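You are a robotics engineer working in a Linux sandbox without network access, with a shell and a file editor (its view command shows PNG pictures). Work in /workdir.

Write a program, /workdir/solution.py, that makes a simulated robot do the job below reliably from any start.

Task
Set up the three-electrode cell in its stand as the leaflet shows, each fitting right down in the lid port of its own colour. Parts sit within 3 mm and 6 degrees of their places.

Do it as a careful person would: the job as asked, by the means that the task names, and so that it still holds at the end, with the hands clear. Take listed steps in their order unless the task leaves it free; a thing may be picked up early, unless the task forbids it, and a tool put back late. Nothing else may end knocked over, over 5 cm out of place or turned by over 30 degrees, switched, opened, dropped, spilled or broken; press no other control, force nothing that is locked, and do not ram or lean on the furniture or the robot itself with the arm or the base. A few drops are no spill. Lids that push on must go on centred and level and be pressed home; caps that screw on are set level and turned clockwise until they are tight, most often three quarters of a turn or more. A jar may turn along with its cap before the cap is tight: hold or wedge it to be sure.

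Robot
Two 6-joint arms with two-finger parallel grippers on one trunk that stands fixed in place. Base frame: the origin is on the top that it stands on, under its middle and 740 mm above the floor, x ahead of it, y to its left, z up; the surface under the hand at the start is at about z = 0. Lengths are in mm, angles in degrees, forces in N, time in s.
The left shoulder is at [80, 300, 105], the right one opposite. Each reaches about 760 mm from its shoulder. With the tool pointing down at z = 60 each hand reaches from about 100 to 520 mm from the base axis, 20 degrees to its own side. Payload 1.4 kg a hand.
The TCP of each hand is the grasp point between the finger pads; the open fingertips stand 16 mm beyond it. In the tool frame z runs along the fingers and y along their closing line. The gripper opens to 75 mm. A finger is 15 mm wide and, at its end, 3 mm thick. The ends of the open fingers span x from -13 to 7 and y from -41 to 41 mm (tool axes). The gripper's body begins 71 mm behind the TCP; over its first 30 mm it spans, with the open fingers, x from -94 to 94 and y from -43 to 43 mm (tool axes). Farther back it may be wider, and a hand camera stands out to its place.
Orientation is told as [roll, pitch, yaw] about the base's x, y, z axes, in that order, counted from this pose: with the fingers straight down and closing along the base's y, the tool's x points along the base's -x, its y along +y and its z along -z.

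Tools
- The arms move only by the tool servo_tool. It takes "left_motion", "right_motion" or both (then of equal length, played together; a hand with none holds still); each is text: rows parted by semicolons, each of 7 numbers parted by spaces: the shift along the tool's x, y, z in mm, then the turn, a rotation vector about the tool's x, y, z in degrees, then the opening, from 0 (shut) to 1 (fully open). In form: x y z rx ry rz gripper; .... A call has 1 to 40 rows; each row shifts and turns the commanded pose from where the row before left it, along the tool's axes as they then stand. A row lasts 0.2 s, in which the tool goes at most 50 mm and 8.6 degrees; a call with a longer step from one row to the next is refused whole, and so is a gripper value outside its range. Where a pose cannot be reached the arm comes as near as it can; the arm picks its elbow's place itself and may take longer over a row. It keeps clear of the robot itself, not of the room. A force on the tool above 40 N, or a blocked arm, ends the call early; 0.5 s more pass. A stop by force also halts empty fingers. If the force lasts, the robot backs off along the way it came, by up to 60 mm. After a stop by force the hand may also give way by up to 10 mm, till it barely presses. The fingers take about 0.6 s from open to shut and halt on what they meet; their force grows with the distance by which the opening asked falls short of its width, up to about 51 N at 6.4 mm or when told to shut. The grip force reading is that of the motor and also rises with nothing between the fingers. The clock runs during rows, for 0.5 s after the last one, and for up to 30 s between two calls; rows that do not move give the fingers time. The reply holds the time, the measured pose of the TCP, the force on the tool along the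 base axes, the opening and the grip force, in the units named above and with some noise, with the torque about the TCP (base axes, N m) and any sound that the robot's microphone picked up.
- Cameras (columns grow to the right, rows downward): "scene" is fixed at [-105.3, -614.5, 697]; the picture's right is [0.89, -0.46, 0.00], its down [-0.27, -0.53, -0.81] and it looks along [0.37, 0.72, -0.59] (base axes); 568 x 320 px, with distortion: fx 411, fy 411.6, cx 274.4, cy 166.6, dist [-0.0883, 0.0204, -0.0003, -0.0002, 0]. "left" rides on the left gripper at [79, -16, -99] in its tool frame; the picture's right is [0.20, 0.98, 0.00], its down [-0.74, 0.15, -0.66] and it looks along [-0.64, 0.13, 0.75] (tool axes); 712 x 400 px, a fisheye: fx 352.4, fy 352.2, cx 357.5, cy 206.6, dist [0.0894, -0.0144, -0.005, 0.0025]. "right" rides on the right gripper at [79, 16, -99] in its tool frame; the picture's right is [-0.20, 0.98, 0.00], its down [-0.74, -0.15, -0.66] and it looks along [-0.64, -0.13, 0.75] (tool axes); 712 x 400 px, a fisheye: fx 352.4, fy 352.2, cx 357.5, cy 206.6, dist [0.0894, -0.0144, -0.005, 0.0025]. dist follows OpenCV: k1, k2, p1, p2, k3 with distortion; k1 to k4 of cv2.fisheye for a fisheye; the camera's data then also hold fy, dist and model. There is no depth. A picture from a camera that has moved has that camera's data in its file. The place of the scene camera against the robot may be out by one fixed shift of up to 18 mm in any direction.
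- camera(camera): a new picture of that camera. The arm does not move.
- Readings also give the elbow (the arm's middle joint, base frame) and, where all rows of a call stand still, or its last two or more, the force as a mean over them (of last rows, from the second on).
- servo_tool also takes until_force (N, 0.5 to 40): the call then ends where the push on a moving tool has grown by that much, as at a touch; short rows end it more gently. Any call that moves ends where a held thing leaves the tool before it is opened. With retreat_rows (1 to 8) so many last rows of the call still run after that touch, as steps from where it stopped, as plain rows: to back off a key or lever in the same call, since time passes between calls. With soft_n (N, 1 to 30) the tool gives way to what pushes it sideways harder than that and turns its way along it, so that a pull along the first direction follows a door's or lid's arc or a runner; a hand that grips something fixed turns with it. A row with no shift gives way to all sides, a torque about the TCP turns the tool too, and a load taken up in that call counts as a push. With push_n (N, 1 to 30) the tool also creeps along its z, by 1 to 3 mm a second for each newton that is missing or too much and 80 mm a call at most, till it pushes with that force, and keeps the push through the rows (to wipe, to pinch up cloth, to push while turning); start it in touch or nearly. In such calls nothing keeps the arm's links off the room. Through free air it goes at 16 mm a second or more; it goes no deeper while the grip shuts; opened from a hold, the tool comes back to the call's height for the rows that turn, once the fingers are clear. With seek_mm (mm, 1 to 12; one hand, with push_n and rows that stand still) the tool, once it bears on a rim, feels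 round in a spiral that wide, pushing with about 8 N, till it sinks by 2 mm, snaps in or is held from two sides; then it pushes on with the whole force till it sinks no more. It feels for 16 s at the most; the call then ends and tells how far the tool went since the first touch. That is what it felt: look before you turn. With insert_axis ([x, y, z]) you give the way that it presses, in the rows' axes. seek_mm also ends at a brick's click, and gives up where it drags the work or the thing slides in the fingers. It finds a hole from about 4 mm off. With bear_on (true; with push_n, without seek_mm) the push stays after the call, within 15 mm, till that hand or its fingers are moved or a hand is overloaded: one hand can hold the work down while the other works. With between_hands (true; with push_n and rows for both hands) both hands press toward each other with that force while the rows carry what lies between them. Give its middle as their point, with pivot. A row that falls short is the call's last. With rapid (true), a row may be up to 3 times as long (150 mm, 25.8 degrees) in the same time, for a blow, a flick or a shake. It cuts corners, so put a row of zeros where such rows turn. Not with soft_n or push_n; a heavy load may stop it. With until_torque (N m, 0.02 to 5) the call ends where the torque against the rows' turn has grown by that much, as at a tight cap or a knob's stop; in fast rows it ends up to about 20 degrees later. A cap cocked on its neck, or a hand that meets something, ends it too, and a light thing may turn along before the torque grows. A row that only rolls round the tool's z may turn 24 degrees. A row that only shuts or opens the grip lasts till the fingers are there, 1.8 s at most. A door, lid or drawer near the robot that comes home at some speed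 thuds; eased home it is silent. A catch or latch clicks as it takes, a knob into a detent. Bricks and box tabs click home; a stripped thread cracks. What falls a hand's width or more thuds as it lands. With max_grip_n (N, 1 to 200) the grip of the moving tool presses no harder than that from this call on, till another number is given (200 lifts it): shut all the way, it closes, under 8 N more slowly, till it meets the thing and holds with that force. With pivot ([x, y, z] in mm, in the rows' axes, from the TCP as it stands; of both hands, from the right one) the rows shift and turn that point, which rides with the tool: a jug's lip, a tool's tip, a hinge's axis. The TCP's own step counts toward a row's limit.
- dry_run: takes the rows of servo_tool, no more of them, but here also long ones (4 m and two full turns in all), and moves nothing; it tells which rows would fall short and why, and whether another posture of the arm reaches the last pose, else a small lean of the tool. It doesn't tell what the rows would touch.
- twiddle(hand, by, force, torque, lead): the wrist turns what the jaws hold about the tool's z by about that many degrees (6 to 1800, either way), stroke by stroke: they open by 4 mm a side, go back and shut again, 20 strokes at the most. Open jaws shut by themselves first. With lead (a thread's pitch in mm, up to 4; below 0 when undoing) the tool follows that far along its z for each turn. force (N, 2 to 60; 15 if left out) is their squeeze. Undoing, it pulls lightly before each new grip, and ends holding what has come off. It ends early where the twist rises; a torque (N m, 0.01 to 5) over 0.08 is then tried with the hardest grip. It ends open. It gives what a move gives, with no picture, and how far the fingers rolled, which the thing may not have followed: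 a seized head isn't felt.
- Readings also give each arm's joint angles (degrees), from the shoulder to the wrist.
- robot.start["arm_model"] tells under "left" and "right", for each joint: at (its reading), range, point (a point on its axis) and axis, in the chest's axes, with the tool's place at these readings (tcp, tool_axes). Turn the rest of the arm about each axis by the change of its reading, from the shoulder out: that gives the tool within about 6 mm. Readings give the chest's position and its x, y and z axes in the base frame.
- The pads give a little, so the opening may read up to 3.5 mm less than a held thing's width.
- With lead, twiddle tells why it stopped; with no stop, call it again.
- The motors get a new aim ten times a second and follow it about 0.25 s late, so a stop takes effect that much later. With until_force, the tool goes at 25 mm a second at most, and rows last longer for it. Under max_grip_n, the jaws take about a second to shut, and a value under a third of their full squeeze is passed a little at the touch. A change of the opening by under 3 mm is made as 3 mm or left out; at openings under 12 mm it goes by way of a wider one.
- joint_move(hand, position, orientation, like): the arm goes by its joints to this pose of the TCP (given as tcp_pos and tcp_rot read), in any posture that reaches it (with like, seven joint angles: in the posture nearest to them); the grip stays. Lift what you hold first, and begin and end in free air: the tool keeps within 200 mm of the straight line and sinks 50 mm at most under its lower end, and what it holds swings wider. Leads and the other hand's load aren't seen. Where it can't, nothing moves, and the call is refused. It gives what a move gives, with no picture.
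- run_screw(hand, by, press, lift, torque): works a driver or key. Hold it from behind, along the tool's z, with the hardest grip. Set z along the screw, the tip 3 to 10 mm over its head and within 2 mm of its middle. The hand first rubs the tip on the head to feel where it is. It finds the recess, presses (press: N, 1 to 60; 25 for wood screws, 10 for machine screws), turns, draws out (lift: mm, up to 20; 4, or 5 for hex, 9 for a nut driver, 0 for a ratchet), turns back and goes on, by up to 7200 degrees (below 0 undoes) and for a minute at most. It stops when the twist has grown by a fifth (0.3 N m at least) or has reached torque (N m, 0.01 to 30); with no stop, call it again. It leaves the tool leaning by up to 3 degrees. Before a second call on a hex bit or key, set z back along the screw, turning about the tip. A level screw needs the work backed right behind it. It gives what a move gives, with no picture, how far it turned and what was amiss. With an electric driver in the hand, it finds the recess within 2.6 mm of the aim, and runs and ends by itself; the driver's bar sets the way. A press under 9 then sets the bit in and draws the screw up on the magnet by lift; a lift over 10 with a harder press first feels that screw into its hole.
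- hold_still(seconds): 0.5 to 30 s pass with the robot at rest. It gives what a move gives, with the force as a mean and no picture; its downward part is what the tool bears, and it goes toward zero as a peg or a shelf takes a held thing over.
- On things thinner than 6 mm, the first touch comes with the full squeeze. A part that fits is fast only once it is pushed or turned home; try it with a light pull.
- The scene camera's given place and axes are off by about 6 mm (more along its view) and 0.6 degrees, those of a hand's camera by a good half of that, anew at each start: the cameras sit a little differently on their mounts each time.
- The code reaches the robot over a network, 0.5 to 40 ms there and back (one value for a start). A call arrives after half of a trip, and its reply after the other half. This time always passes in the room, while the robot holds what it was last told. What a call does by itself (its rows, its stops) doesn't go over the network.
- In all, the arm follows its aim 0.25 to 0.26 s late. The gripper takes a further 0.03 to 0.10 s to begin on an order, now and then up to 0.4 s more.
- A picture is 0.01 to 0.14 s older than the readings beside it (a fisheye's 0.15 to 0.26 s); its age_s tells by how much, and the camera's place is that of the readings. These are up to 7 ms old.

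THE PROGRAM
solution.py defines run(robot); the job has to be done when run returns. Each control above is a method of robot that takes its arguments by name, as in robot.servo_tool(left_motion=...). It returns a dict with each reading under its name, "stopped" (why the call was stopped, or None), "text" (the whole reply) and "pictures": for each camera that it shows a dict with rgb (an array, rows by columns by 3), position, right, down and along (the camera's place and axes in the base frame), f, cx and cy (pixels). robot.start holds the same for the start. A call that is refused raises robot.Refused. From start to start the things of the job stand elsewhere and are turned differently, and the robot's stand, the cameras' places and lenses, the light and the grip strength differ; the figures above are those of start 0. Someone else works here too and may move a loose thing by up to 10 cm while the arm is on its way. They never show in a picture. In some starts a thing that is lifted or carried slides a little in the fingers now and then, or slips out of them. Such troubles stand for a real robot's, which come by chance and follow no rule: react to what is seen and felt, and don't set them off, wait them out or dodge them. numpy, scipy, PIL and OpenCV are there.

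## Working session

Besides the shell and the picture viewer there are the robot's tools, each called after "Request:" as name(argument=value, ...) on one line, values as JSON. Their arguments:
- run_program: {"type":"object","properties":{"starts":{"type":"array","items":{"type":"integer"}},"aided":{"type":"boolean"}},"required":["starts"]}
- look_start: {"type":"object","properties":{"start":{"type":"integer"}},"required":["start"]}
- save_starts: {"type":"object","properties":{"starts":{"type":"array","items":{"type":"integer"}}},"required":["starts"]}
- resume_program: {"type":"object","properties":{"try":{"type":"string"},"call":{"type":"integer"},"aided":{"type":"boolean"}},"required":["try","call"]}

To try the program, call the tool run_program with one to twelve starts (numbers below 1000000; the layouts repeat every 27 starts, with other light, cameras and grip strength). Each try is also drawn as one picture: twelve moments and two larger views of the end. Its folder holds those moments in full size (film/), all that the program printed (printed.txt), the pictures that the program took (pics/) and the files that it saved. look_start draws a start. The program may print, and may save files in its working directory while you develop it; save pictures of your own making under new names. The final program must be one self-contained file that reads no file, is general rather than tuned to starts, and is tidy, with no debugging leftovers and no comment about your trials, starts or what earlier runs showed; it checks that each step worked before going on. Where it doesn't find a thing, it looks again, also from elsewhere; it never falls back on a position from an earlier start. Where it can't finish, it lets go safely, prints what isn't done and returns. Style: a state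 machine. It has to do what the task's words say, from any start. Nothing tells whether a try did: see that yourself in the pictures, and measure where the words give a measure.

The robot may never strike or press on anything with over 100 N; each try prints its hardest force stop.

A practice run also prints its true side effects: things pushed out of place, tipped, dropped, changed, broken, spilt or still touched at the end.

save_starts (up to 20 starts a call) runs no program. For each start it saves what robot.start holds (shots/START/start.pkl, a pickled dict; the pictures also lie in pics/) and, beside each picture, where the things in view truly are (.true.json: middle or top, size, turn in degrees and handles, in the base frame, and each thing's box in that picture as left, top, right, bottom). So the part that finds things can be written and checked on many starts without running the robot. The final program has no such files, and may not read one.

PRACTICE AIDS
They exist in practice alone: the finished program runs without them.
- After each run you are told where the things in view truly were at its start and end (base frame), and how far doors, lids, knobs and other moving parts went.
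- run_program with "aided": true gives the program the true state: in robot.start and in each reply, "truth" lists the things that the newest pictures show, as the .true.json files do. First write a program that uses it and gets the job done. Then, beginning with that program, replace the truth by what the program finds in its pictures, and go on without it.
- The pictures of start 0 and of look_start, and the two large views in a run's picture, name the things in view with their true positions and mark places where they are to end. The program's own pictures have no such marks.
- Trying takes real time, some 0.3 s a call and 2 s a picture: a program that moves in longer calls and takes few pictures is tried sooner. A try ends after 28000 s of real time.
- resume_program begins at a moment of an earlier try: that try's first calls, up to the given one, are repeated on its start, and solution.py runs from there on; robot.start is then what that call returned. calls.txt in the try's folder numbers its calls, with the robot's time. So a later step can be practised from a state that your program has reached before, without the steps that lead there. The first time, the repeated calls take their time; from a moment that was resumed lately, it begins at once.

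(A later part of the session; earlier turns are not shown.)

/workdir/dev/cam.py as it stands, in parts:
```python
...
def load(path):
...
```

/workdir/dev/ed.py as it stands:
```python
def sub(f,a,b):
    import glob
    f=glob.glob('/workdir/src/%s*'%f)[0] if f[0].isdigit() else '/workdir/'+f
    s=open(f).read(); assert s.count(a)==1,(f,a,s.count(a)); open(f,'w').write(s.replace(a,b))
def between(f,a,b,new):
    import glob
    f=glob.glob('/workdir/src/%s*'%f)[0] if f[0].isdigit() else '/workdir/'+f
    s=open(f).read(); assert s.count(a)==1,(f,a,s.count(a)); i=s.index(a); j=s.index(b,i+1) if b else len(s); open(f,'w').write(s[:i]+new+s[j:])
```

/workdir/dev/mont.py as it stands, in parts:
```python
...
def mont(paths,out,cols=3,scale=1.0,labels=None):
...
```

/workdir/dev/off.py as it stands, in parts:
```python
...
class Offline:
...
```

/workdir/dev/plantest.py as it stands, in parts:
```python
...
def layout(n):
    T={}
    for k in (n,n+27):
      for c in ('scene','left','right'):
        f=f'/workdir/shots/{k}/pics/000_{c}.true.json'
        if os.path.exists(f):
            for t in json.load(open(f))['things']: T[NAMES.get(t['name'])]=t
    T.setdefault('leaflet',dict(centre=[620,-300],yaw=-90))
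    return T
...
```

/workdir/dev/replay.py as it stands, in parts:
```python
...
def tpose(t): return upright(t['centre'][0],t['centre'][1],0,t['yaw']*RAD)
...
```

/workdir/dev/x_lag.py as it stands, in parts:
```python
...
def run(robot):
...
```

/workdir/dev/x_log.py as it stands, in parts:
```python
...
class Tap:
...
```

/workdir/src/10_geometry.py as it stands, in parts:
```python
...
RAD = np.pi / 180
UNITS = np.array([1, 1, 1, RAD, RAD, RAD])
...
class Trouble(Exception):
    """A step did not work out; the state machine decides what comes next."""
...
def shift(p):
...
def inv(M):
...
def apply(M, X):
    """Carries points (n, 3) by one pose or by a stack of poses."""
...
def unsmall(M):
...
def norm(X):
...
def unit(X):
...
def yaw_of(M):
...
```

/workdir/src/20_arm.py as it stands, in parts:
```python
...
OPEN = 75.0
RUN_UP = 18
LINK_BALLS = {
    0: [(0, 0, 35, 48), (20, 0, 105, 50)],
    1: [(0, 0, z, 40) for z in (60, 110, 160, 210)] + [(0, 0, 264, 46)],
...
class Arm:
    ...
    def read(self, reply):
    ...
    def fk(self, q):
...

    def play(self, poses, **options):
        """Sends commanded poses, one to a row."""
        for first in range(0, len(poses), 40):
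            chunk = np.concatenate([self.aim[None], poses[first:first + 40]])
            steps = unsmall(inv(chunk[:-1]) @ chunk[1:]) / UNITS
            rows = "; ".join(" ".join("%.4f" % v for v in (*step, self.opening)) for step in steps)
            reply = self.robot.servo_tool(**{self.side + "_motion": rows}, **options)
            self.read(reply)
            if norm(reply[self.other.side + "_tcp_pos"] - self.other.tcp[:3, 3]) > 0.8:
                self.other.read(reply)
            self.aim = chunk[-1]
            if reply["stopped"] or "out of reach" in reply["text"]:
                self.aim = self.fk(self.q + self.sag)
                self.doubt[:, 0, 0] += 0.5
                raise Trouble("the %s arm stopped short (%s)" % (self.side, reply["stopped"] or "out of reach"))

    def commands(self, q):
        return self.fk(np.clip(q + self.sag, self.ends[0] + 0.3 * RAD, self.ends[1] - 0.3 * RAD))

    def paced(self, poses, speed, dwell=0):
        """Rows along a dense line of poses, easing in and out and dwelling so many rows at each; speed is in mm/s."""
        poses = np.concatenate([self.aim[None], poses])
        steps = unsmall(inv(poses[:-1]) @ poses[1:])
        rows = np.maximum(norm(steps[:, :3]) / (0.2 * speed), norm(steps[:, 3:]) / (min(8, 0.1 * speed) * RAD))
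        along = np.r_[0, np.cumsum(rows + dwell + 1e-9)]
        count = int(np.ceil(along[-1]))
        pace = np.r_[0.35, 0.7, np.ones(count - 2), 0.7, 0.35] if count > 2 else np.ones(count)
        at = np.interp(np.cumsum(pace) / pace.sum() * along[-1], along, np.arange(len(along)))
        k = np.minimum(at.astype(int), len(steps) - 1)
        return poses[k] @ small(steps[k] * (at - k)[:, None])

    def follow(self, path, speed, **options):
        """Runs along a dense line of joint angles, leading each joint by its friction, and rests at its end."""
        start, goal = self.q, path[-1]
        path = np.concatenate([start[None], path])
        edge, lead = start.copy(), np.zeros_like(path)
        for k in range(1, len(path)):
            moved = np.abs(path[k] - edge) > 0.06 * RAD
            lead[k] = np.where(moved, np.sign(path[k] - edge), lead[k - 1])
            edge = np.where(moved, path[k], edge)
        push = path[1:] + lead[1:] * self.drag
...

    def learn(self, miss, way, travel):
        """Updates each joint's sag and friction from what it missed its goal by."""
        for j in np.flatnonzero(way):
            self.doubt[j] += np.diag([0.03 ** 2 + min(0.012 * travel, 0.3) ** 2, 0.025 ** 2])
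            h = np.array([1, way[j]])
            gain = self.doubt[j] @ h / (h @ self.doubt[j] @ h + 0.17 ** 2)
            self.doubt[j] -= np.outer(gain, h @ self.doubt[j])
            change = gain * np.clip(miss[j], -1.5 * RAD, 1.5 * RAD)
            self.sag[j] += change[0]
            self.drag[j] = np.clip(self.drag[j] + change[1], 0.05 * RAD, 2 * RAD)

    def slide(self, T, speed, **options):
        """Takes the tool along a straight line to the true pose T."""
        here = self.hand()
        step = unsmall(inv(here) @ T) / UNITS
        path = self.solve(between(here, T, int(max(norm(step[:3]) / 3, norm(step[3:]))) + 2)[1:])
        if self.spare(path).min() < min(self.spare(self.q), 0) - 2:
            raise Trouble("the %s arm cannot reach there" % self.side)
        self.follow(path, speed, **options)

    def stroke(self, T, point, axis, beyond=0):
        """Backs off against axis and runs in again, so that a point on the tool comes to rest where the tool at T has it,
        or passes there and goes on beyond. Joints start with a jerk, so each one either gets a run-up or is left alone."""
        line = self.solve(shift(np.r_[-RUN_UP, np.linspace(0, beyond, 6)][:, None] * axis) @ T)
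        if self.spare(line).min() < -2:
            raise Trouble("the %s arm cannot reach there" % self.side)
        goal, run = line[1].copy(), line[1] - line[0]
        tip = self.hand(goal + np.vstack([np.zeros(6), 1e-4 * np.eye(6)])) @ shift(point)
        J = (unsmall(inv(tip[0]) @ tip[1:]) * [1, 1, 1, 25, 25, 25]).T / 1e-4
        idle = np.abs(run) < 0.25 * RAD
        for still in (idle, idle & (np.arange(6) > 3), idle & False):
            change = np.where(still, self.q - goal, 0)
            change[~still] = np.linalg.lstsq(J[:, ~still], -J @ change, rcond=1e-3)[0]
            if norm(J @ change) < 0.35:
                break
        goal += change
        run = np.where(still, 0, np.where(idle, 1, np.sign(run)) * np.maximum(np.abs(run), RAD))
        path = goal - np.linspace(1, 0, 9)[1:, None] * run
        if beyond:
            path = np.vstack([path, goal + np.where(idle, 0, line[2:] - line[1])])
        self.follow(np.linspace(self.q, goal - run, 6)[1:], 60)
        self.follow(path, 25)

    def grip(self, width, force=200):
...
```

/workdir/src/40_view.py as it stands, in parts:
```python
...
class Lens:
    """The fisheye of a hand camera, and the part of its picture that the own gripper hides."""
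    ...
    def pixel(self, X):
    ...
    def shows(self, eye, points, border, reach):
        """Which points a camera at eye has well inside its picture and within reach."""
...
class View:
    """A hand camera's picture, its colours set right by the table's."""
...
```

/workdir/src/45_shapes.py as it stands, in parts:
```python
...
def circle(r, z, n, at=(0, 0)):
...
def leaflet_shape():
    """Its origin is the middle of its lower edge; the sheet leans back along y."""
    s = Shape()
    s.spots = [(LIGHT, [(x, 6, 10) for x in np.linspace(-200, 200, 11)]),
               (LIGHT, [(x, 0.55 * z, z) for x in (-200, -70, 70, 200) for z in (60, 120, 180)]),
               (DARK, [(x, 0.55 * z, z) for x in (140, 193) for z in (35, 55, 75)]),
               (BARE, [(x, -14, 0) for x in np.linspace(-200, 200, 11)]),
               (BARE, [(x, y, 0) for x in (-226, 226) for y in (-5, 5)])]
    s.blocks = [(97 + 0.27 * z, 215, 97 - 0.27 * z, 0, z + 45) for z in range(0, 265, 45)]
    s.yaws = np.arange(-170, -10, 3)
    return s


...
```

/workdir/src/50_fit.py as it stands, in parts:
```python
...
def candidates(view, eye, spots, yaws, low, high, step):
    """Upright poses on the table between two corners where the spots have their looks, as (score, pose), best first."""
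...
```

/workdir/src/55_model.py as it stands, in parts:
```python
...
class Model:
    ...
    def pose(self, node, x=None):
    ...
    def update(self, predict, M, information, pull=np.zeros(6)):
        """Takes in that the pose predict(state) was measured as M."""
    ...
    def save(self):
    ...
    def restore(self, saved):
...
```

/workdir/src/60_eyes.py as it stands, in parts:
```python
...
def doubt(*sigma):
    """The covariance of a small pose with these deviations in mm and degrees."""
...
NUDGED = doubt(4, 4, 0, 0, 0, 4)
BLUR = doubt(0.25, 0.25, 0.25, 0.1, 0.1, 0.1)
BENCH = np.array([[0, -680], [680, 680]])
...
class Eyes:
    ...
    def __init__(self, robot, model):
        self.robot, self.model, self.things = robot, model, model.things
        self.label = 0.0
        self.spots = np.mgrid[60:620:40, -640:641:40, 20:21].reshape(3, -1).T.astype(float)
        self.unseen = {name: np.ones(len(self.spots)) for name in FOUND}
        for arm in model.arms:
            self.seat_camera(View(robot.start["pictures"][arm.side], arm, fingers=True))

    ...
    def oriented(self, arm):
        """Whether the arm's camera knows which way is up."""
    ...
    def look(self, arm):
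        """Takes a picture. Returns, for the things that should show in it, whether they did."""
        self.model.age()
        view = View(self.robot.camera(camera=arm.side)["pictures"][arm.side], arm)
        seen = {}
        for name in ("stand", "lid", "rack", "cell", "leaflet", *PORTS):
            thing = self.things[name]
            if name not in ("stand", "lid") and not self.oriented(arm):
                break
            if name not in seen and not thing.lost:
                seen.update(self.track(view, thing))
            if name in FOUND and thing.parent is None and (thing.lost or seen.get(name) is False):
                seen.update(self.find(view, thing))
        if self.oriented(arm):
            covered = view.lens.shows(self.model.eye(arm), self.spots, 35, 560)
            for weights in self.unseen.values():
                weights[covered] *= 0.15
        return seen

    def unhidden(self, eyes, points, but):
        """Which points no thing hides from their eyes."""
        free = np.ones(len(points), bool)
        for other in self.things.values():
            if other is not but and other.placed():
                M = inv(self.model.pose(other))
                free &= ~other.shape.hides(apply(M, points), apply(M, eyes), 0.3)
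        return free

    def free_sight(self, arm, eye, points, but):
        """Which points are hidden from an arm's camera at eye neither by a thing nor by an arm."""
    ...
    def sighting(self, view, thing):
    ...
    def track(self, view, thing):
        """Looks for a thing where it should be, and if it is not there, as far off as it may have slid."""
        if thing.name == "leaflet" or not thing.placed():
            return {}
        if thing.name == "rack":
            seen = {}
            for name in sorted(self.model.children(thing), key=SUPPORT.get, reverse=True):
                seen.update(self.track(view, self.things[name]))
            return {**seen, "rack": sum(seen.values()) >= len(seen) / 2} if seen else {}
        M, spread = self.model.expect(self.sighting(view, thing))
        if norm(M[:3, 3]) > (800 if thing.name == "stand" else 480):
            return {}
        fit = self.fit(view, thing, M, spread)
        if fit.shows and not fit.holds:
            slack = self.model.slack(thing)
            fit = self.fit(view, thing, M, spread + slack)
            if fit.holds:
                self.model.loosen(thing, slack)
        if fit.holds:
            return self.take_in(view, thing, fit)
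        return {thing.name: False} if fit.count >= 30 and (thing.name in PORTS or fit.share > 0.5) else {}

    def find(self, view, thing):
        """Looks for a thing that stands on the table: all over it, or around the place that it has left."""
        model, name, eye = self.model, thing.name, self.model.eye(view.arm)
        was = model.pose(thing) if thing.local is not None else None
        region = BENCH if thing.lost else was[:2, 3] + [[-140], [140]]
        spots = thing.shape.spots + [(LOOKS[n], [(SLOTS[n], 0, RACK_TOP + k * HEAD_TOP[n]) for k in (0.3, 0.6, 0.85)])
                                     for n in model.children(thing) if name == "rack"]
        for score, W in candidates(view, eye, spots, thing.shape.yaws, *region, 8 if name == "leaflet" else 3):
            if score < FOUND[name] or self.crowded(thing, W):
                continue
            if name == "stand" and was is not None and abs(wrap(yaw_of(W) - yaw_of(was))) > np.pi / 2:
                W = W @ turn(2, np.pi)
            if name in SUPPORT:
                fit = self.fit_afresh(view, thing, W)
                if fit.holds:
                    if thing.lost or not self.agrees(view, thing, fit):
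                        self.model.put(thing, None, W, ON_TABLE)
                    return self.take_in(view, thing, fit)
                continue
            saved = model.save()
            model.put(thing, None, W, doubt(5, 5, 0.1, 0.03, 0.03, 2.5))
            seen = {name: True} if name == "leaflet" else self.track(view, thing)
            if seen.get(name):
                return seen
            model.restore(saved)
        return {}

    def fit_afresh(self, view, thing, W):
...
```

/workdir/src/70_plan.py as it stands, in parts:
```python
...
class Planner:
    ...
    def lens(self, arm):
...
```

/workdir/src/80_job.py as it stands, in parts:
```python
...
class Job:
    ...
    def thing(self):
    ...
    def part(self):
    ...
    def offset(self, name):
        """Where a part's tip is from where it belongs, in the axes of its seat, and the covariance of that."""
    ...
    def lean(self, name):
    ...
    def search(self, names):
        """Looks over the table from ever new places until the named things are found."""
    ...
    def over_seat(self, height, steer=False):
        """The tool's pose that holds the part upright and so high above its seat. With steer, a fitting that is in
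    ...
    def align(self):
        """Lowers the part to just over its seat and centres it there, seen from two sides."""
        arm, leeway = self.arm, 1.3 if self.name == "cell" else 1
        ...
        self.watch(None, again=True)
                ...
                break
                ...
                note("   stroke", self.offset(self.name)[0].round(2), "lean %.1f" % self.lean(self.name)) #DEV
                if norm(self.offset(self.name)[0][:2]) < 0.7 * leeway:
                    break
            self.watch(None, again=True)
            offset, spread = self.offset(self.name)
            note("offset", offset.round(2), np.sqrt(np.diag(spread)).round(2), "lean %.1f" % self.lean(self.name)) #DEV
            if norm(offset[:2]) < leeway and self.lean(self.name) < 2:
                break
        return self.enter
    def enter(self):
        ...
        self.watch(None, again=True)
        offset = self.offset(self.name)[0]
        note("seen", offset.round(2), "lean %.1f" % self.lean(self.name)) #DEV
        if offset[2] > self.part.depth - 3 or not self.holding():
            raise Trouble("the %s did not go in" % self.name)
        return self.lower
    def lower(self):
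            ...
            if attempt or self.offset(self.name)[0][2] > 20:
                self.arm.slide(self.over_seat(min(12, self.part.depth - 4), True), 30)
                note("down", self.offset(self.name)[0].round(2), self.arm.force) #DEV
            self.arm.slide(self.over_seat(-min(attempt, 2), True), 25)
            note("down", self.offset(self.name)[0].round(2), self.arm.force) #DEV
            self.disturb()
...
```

```bash
cd /workdir/dev; cat > e1.py <<'E'
from ed import *
sub('20','RUN_UP = 18\n','RUN_UP = 18\nWRIST_LAG = 0.09\n')
between('20','    def play(self','    def learn(self','''    def play(self, poses, **options):
        """Sends commanded poses, one to a row, or to several where the step is too long for one."""
        poses = np.concatenate([self.aim[None], poses])
        steps = unsmall(inv(poses[:-1]) @ poses[1:]) / UNITS
        pieces = np.maximum(norm(steps[:, :3]) // 48, norm(steps[:, 3:]) // 8.4).astype(int)
        poses = np.concatenate([between(a, b, n + 2)[1:] for a, b, n in zip(poses, poses[1:], pieces)])
        for first in range(0, len(poses), 40):
            chunk = np.concatenate([self.aim[None], poses[first:first + 40]])
            steps = unsmall(inv(chunk[:-1]) @ chunk[1:]) / UNITS
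            rows = "; ".join(" ".join("%.4f" % v for v in (*step, self.opening)) for step in steps)
            reply = self.robot.servo_tool(**{self.side + "_motion": rows}, **options)
            self.read(reply)
            if norm(reply[self.other.side + "_tcp_pos"] - self.other.tcp[:3, 3]) > 0.8:
                self.other.read(reply)
            self.aim = chunk[-1]
            if reply["stopped"] or "out of reach" in reply["text"]:
                self.aim = self.fk(self.q + self.sag)
                self.doubt[:, 0, 0] += 0.5
                raise Trouble("the %s arm stopped short (%s)" % (self.side, reply["stopped"] or "out of reach"))

    def paced(self, path, speed, dwell=0):
        """Rows along a dense line of joint angles, easing in and out and dwelling so many rows at each; speed is in mm/s."""
        poses = self.fk(path)
        steps = unsmall(inv(poses[:-1]) @ poses[1:])
        rows = np.maximum(norm(steps[:, :3]) / (0.2 * speed), norm(steps[:, 3:]) / (min(7.5, 0.1 * speed) * RAD))
        along = np.r_[0, np.cumsum(rows + dwell + 1e-9)]
        count = int(np.ceil(along[-1]))
        pace = np.r_[0.35, 0.7, np.ones(count - 2), 0.7, 0.35] if count > 2 else np.ones(count)
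        return np.transpose([np.interp(np.cumsum(pace) / pace.sum() * along[-1], along, joint) for joint in path.T])

    def follow(self, path, speed, free=True):
        """Runs along a dense line of joint angles and rests at its end. Each joint is led by its friction, and the
        slow wrist by its lag. A move that ends in free air teaches what the friction is."""
        start, goal = self.q, path[-1]
        path = np.vstack([start, path])
        edge, lead = start.copy(), np.zeros_like(path)
        for k in range(1, len(path)):
            moved = np.abs(path[k] - edge) > 0.06 * RAD
            lead[k] = np.where(moved, np.sign(path[k] - edge), lead[k - 1])
            edge = np.where(moved, path[k], edge)
        if speed < 50:
            push = path + np.where(lead != 0, lead, lead[np.argmax(lead != 0, 0), np.arange(6)]) * self.drag
            rows = [push[0], self.paced(push, speed)]
        else:
            push, ways = path + lead * self.drag, unit(np.diff(path, axis=0))
            rows = [self.paced(push, speed, 1.5 * norm(np.diff(ways, axis=0, prepend=ways[:1])))]
        rows = np.vstack(rows + [push[-1]] * 3 + [goal])
        rows[:-1, 3:] += WRIST_LAG / 0.2 * np.diff(rows[:, 3:], axis=0)
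        self.play(self.fk(np.clip(rows + self.sag, self.ends[0] + 0.3 * RAD, self.ends[1] - 0.3 * RAD)))
        if free:
            self.learn(goal - self.q, lead[-1], np.abs(goal - start).max() / RAD)

''')
sub('20','def slide(self, T, speed, **options):','def slide(self, T, speed, free=True):')
sub('20','self.follow(path, speed, **options)','self.follow(path, speed, free)')
sub('20','        self.follow(path, 25)\n','        self.follow(path, 25, free=not beyond)\n')
sub('80','''            self.arm.slide(self.over_seat(-min(attempt, 2), True), 25)
''','''            self.arm.slide(self.over_seat(-min(attempt, 2), True), 25, free=False)
''')
sub('80','''                self.arm.slide(self.over_seat(min(12, self.part.depth - 4), True), 30)
''','''                self.arm.slide(self.over_seat(min(12, self.part.depth - 4), True), 30, free=False)
''')
sub('80','''                if norm(self.offset(self.name)[0][:2]) < 0.7 * leeway:
                    break
''','''                offset = self.offset(self.name)[0]
                if norm(offset[:2]) < 0.8 * leeway or offset[2] < self.part.depth - 2:
                    break
''')
sub('80','''            if norm(offset[:2]) < leeway and self.lean(self.name) < 2:
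''','''            if offset[2] < self.part.depth - 2.5 and norm(offset[:2]) < 2:
                return self.lower
            if norm(offset[:2]) < 1.1 * leeway and self.lean(self.name) < 2:
''')
# leaflet and rack: tie them to the camera that saw them
between('60','            saved = model.save()','        return {}\n\n    def fit_afresh','''            saved = model.save()
            model.put(thing, None, W, ON_TABLE)
            model.update(self.sighting(view, thing), inv(eye) @ W, np.linalg.pinv(SPOTTED[name]))
            seen = {name: True} if name == "leaflet" else self.track(view, thing)
            if seen.get(name):
                return seen
            model.restore(saved)
''')
sub('60','BLUR = doubt(','SPOTTED = dict(rack=doubt(5, 5, 0, 0, 0, 2.5), leaflet=doubt(15, 15, 0, 0, 0, 2.5))\nBLUR = doubt(')
sub('60','''            if name in FOUND and thing.parent is None and (thing.lost or seen.get(name) is False):
''','''            doubted = seen.get(name) is False or name == "leaflet" and not thing.lost and self.nearer_leaflet(view)
            if name in FOUND and thing.parent is None and (thing.lost or doubted):
''')
sub('60','''    def unhidden(self''','''    def nearer_leaflet(self, view):
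        """Whether a picture shows the leaflet's foot from nearer than any before."""
        eye = self.model.eye(view.arm)
        foot = apply(self.model.pose(self.things["leaflet"]), np.outer(np.linspace(-215, 215, 9), [1, 0, 0]))
        shown = view.lens.shows(eye, foot, 10, 900) & self.free_sight(view.arm, eye[:3, 3], foot, None)
        if shown.mean() < 0.6 or norm(foot[4] - eye[:3, 3]) / shown.mean() > 0.85 * self.leaflet_range:
            return False
        self.leaflet_range = norm(foot[4] - eye[:3, 3]) / shown.mean()
        return True

    def unhidden(self''')
sub('60','        self.label = 0.0\n','        self.label, self.leaflet_range = 0.0, np.inf\n')
sub('45','s.blocks = [(97 + 0.27 * z, 215, 97 - 0.27 * z, 0, z + 45) for z in range(0, 265, 45)]','s.blocks = [(97 + 0.27 * z, 230, 97 - 0.27 * z, 5, z + 45) for z in range(0, 265, 45)]')
E
python3 e1.py; cat > t10.py <<'E'
# replay only the pictures of a run through a fresh Eyes until the first grasp; report leaflet
from off import *
import sys,re
def go(run):
    r=Offline(run,0); j=Job(Tap(r)); a={x.side:x for x in j.arms}; out=[]
    notes=open('/workdir/runs/%s/notes.txt'%run).read(); end=int(re.search(r'(\d+) -- lift',notes).group(1))
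    for k,(n,kw,rep) in enumerate(r.log[:end]):
        if n=='camera':
            r.k=k; seen=j.eyes.look(a[kw['camera']]); t=j.things['leaflet']
            if t.local is not None and seen.get('leaflet'):
                L=j.model.pose(t); out.append('%d%s %s %.0f'%(k+1,kw['camera'][0],apply(L,[(0,96,0)])[0,:2].round(),yaw_of(L)/RAD))
        else:
            for x in j.arms: x.read(rep)
    t=j.things['leaflet']
    if t.local is not None: L=j.model.pose(t); out.append('end %s %.0f'%(apply(L,[(0,96,0)])[0,:2].round(),yaw_of(L)/RAD))
    from plantest import layout
    T=layout(int(run.split('start')[1])%27)['leaflet']
    print(run,T['centre'][:2],T['yaw'],' | '.join(out),[n for n in FOUND if j.things[n].lost])
for a in sys.argv[1:]:
    for f in sorted(glob.glob('/workdir/runs/%s*'%a)): go(os.path.basename(f))
E
(python3 t10.py 016 018_start100 018_start1010 > /tmp/p1.txt & python3 t10.py 017 018_start1012 018_start1019 018_start1023 > /tmp/p2.txt; wait); cat /tmp/p1.txt /tmp/p2.txt
```

```text
Traceback (most recent call last):
  File "/workdir/dev/t10.py", line 20, in <module>
    for f in sorted(glob.glob('/workdir/runs/%s*'%a)): go(os.path.basename(f))
                                                       ~~^^^^^^^^^^^^^^^^^^^^^
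  File "/workdir/dev/t10.py", line 9, in go
    r.k=k; seen=j.eyes.look(a[kw['camera']]); t=j.things['leaflet']
                ~~~~~~~~~~~^^^^^^^^^^^^^^^^^
  File "/workdir/src/60_eyes.py", line 48, in look
    view = View(self.robot.camera(camera=arm.side)["pictures"][arm.side], arm)
                ~~~~~~~~~~~~~~~~~^^^^^^^^^^^^^^^^^
  File "<string>", line 18, in call
AttributeError: 'function' object has no attribute 'name'
Traceback (most recent call last):
  File "/workdir/dev/t10.py", line 20, in <module>
    for f in sorted(glob.glob('/workdir/runs/%s*'%a)): go(os.path.basename(f))
                                                       ~~^^^^^^^^^^^^^^^^^^^^^
  File "/workdir/dev/t10.py", line 9, in go
    r.k=k; seen=j.eyes.look(a[kw['camera']]); t=j.things['leaflet']
                ~~~~~~~~~~~^^^^^^^^^^^^^^^^^
  File "/workdir/src/60_eyes.py", line 48, in look
    view = View(self.robot.camera(camera=arm.side)["pictures"][arm.side], arm)
                ~~~~~~~~~~~~~~~~~^^^^^^^^^^^^^^^^^
  File "<string>", line 18, in call
AttributeError: 'function' object has no attribute 'name'
```

```bash
cd /workdir/dev; sed -i 's/j=Job(Tap(r))/j=Job(r)/' t10.py; (python3 t10.py 016 018_start100 018_start1010 > /tmp/p1.txt & python3 t10.py 017 018_start1012 018_start1019 018_start1023 > /tmp/p2.txt; wait); cat /tmp/p1.txt /tmp/p2.txt
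```

```text
016_start16 [541.0, -189.0] -89.0 4l [ 551. -204.] -83 | 6r [ 549. -183.] -89 | 10r [ 542. -195.] -89 | 12r [ 546. -193.] -86 | end [ 546. -192.] -86 []
016_start18 [569.0, -203.0] -72.0 6r [ 579. -209.] -71 | 10r [ 560. -154.] -74 | 12r [ 576. -221.] -68 | end [ 578. -220.] -68 []
016_start2 [560.0, 115.0] -96.0 18r [694. 638.] -101 | end [694. 636.] -101 []
016_start20 [565.0, 210.0] -94.0 4l [576. 248.] -95 | 8l [572. 208.] -92 | end [572. 208.] -92 []
018_start1001 [560.0, 115.0] -96.0 8l [560. 181.] -92 | end [560. 178.] -92 []
018_start1006 [620, -300] -90 4l [ 512. -457.] -86 | 10r [ 557. -368.] -83 | end [ 561. -365.] -82 []
018_start1010 [620, -300] -90 6r [ 615. -229.] -98 | 10r [ 630. -165.] -101 | end [ 631. -167.] -101 []
017_start103 [564.0, 20.0] -137.0 32r [513. -30.] -137 | end [513. -30.] -137 []
017_start105 [535.0, -224.0] -91.0 4l [ 528. -246.] -89 | 6r [ 528. -226.] -86 | 10r [ 535. -217.] -89 | 12r [ 539. -220.] -89 | end [ 539. -220.] -89 []
017_start108 [536.0, 200.0] -90.0 8l [536. 191.] -86 | end [536. 191.] -86 []
017_start112 [620, -300] -90 6r [ 584. -121.] -86 | 10r [ 605. -127.] -95 | end [ 605. -127.] -95 []
017_start117 [601.0, 108.0] -110.0 8l [613. 129.] -104 | end [605. 120.] -106 []
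017_start125 [467.0, -371.0] -92.0 10r [ 472. -379.] -92 | end [ 471. -381.] -92 []
018_start1012 [580.0, 96.0] -108.0 8l [588. 100.] -107 | 10l [584.  95.] -107 | end [584.  96.] -107 []
018_start1019 [565.0, 210.0] -94.0 4l [582. 254.] -101 | 8l [570. 214.] -92 | end [570. 212.] -92 []
018_start1023 [535.0, -224.0] -91.0 4l [ 528. -230.] -89 | 6r [ 527. -218.] -86 | 12r [ 531. -220.] -89 | end [ 532. -220.] -89 []
```

```bash
cd /workdir/dev; cat > t11.py <<'E'
from off import *
import sys,re
from plantest import layout
def go(run):
    r=Offline(run,0); j=Job(r); a={x.side:x for x in j.arms}; out=[]
    notes=open('/workdir/runs/%s/notes.txt'%run).read(); end=int(re.search(r'(\d+) -- enter',notes).group(1))
    T=layout(int(run.split('start')[1])%27)['leaflet']; TT=tpose(T)@shift([0,-96,0]); lift=int(re.search(r'(\d+) -- lift',notes).group(1))
    for k,(n,kw,rep) in enumerate(r.log[:lift]):
        if n=='camera':
            r.k=k; arm=a[kw['camera']]; seen=j.eyes.look(arm)
            if not j.eyes.oriented(arm): continue
            v=View(rep['pictures'][arm.side],arm); sh=SHAPES['leaflet']
            for s,W in candidates(v,j.model.eye(arm),sh.spots,sh.yaws,*BENCH,8)[:2]:
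                if s>0.6: d=inv(TT)@W; out.append('%d%s %.2f (%.0f %.0f %.0f)'%(k+1,arm.side[0],s,d[0,3],d[1,3],yaw_of(d)/RAD))
        else:
            for x in j.arms: x.read(rep)
    print(run,' | '.join(out))
for a in sys.argv[1:]:
    for f in sorted(glob.glob('/workdir/runs/%s*'%a)): go(os.path.basename(f))
E
python3 - <<'E'
import json,glob
for n in (4,7,11,31,34,38):
    for f in glob.glob(f'/workdir/shots/{n}/pics/*.true.json'):
        print(n,[ (t['centre'],t['yaw']) for t in json.load(open(f))['things'] if t['name']=='leaflet'],end=' ')
E
sed -i "s/    T.setdefault('leaflet',dict(centre=\[620,-300\],yaw=-90))/    T.setdefault('leaflet',{7:dict(centre=[558,-369],yaw=-84),11:dict(centre=[613,-222],yaw=-98)}.get(n,dict(centre=[620,-300],yaw=-90)))/" plantest.py
(python3 t11.py 016 018_start100 018_start1010 > /tmp/p1.txt & python3 t11.py 017 018_start1012 018_start1019 018_start1023 > /tmp/p2.txt; wait); cat /tmp/p1.txt /tmp/p2.txt
```

```text
4 [] 4 [] 4 [] 7 [] 7 [] 7 [] 11 [] 11 [] 11 [] 31 [] 31 [] 31 [] 34 [] 34 [] 34 [] 38 [] 38 [] 38 [] 016_start16 4l 0.71 (26 11 6) | 4l 0.64 (-54 12 -0) | 6r 0.83 (2 11 3) | 8l 0.61 (-355 217 -60) | 8l 0.60 (-268 176 3) | 10r 0.87 (9 3 3) | 10r 0.82 (57 2 3) | 12r 0.90 (9 3 3) | 12r 0.84 (-55 4 -0) | 14r 0.79 (9 3 3)
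016_start18 4l 0.67 (-15 7 -2) | 4l 0.65 (35 8 4) | 6r 0.83 (10 8 1) | 10r 0.78 (-51 2 -2) | 10r 0.64 (-296 309 -77) | 12r 0.89 (-2 -5 1) | 14r 0.78 (35 8 4) | 14r 0.64 (-58 4 -5)
016_start2 6r 0.61 (38 -5 7) | 10r 0.62 (8 121 -50) | 12l 0.68 (-60 9 -5) | 12l 0.60 (-46 107 -44) | 14l 0.63 (-522 114 -32) | 18r 0.73 (-542 79 -5) | 18r 0.68 (-540 136 -23) | 20l 0.64 (-503 91 -32) | 20l 0.63 (-554 110 -29)
016_start20 4l 0.78 (-40 8 -1) | 4l 0.62 (-144 9 -7) | 6r 0.60 (-55 -1 -1) | 8l 0.92 (1 3 2) | 8l 0.82 (-63 -2 2) | 12l 0.63 (-218 140 47) | 12l 0.61 (-285 191 32) | 14l 0.76 (-111 -5 2) | 14l 0.64 (-208 4 -7) | 16l 0.62 (-48 7 5)
018_start1001 4l 0.69 (-149 16 -11) | 4l 0.67 (-91 -2 -5) | 6r 0.61 (-59 1 -2) | 8l 0.81 (-59 -7 4) | 8l 0.80 (-4 7 1) | 10l 0.63 (-554 110 -29) | 10l 0.61 (-504 99 -38)
018_start1006 4l 0.71 (80 -55 -2) | 4l 0.69 (24 -49 -5) | 6r 0.68 (-51 -1 -2) | 8l 0.60 (-490 190 -2) | 10r 0.82 (5 1 1) | 10r 0.63 (-98 12 -5) | 12r 0.60 (-812 -348 -8) | 19r 0.61 (145 -126 64) | 25r 0.63 (-204 -1 -86)
018_start1010 4l 0.63 (78 -43 15) | 4l 0.61 (-22 -17 0) | 6r 0.80 (7 3 0) | 6r 0.80 (56 2 3) | 8l 0.61 (-348 58 15) | 10r 0.88 (-67 9 -3) | 10r 0.84 (-9 1 -3) | 12r 0.62 (-101 -36 -66) | 14r 0.64 (360 -149 51)
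017_start103 8l 0.66 (-116 1 -12) | 10r 0.62 (542 285 0) | 32r 0.72 (71 2 0) | 32r 0.71 (-13 -6 3)
017_start105 4l 0.76 (26 -7 2) | 4l 0.68 (-54 0 -4) | 6r 0.86 (10 -7 5) | 6r 0.82 (-54 0 -1) | 8l 0.61 (-322 219 5) | 8l 0.60 (-305 148 -73) | 10r 0.84 (2 1 2) | 10r 0.61 (-142 7 -7) | 12r 0.96 (2 1 2) | 14r 0.70 (-62 8 -4) | 14r 0.66 (-6 1 2)
017_start108 4l 0.64 (-64 8 -14) | 8l 0.80 (16 0 4) | 8l 0.78 (-56 8 -2)
017_start112 4l 0.68 (-196 -4 -5) | 6r 0.73 (-172 -36 4) | 6r 0.64 (-236 -20 -2) | 10r 0.90 (-180 -12 -5) | 10r 0.73 (-236 -12 -8) | 12r 0.69 (-236 -20 -2) | 12r 0.67 (-284 -20 -2)
017_start117 8l 0.78 (-14 5 6)
017_start125 6r 0.64 (-21 148 -75) | 6r 0.63 (-143 208 81) | 10r 0.74 (8 5 -0) | 10r 0.61 (-66 75 -39)
018_start1012 4l 0.67 (8 -7 -5) | 8l 0.82 (-4 6 1) | 10l 0.89 (6 1 4) | 12l 0.82 (6 1 4) | 12l 0.64 (150 -28 52)
018_start1019 4l 0.74 (-56 15 -7) | 4l 0.72 (1 3 -1) | 8l 0.92 (1 3 2) | 8l 0.84 (-63 -2 2) | 16l 0.69 (-56 7 2) | 16l 0.65 (-341 187 -58)
018_start1023 4l 0.74 (10 -7 2) | 4l 0.74 (66 -6 5) | 6r 0.84 (-6 -7 2) | 6r 0.77 (-62 8 -1) | 8l 0.61 (-409 162 -37) | 8l 0.61 (-305 148 -73) | 10r 0.85 (2 1 2) | 12r 0.96 (-6 1 -1) | 12r 0.87 (-62 -0 -1) | 14r 0.68 (-6 9 -1) | 14r 0.66 (-54 8 -4)
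```

```bash
cd /workdir/dev; cat > t12.py <<'E'
from off import *
import sys,re
from plantest import layout
V=[]
def go(run):
    r=Offline(run,0); j=Job(r); a={x.side:x for x in j.arms}
    notes=open('/workdir/runs/%s/notes.txt'%run).read(); n=int(run.split('start')[1])%27
    T=layout(n)['leaflet'] if n!=4 else dict(centre=[605,-127],yaw=-95); TT=tpose(T)@shift([0,-96,0]); lift=int(re.search(r'(\d+) -- lift',notes).group(1))
    for k,(n,kw,rep) in enumerate(r.log[:lift]):
        if n=='camera':
            r.k=k; arm=a[kw['camera']]; seen=j.eyes.look(arm)
            if j.eyes.oriented(arm):
                v=View(rep['pictures'][arm.side],arm); V.append((run,k+1,arm.side,v.rgb.clip(0,255).astype(np.uint8),vars(v.lens),j.model.eye(arm),TT))
        else:
            for x in j.arms: x.read(rep)
for a in sys.argv[2:]:
    for f in sorted(glob.glob('/workdir/runs/%s*'%a)): go(os.path.basename(f))
pickle.dump(V,open('/tmp/leaf%s.pkl'%sys.argv[1],'wb'))
E
(python3 t12.py 1 016 018_start100 018_start1010 & python3 t12.py 2 017 018_start1012 018_start1019 018_start1023; wait); cat > t13.py <<'E'
from off import *
V=pickle.load(open('/tmp/leaf1.pkl','rb'))+pickle.load(open('/tmp/leaf2.pkl','rb'))
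class O: pass
def view(x):
    v=O(); v.rgb=x[3].astype(np.float32); v.lens=Lens.__new__(Lens); vars(v.lens).update(x[4]); v.maps=None; return v
if __name__=='__main__':
    ims=[];labs=[]
    for x in V:
        if (x[0][4:],x[1]) in (('start2',12),('start2',18),('start1001',8),('start1010',10),('start103',8),('start103',32)):
            v=view(x); im=x[3][:,:,::-1].copy()
            for look,pts in SHAPES['leaflet'].spots:
                for p in v.lens.pixel(apply(inv(x[5])@x[6],pts)): cv2.circle(im,tuple(p.astype(int)),2,{LIGHT:(0,0,255),DARK:(0,255,255),BARE:(0,255,0)}[look],-1)
            ims.append(im[::-1,::-1].copy()); labs.append('%s %d'%x[:2])
    mont(ims,'/tmp/m.png',2,1,labs)
E
python3 t13.py
```

```text
(no output)
```

View /tmp/m.png

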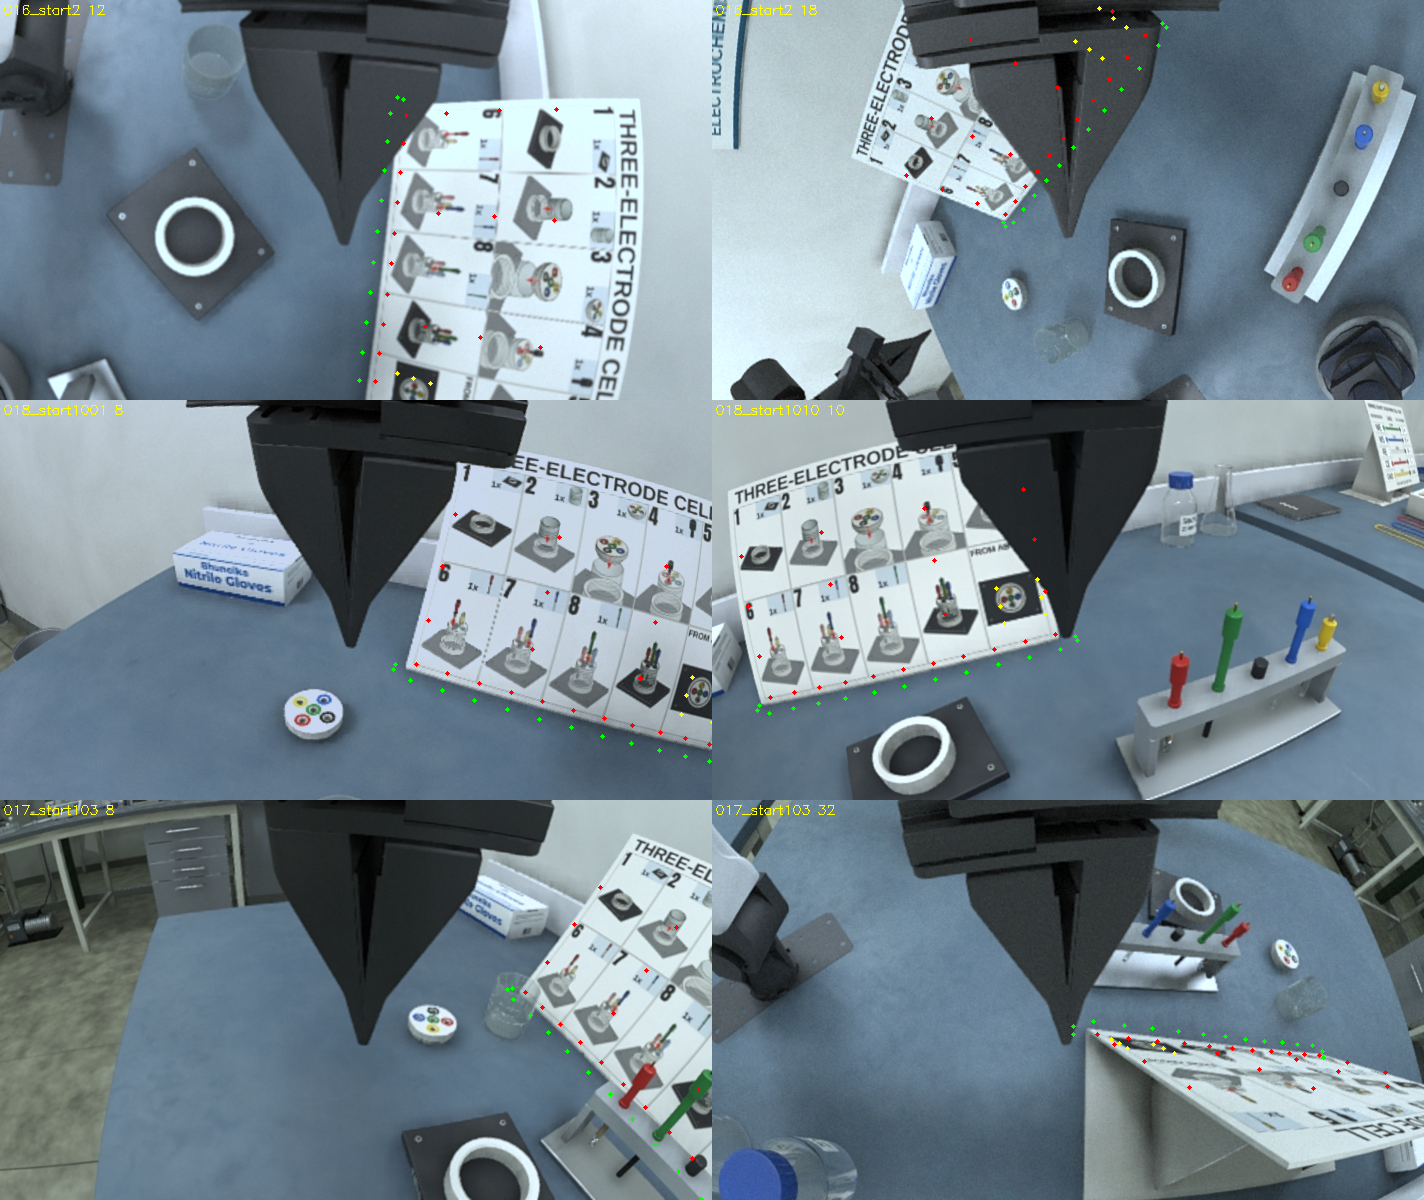

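```bash
cd /workdir && wc -l src/*.py && ls dev && ls runs 2>/dev/null | tail -5; ls
```

```text
   95 src/10_geometry.py
  266 src/20_arm.py
  111 src/30_room.py
   89 src/40_view.py
  204 src/45_shapes.py
  172 src/50_fit.py
  116 src/55_model.py
  190 src/60_eyes.py
  168 src/70_plan.py
  458 src/80_job.py
 1869 total
an1.py
ana.py
base0.py
build.py
cal.py
cal2.py
cam.py
e1.py
ed.py
edge.py
fing.py
fing2.py
geo.py
geo2.py
kin.py
lib.py
m2.py
m3.py
model.py
mont.py
off.py
plantest.py
plot.py
raw.py
refine.py
replay.py
replay2.py
summ.py
t1.py
t10.py
t11.py
t12.py
t13.py
t2.py
t3.py
t4.py
t5.py
t6.py
t7.py
t8.py
t9.py
tab.py
v1.py
v2.py
v3.py
v4.py
v4x.py
v5.py
v6.py
x_collect.py
x_fric.py
x_lag.py
x_log.py
018_start1010
018_start1012
018_start1019
018_start1023
019_start1012
dev
pics
runs
shots
solution.py
src
start0
```

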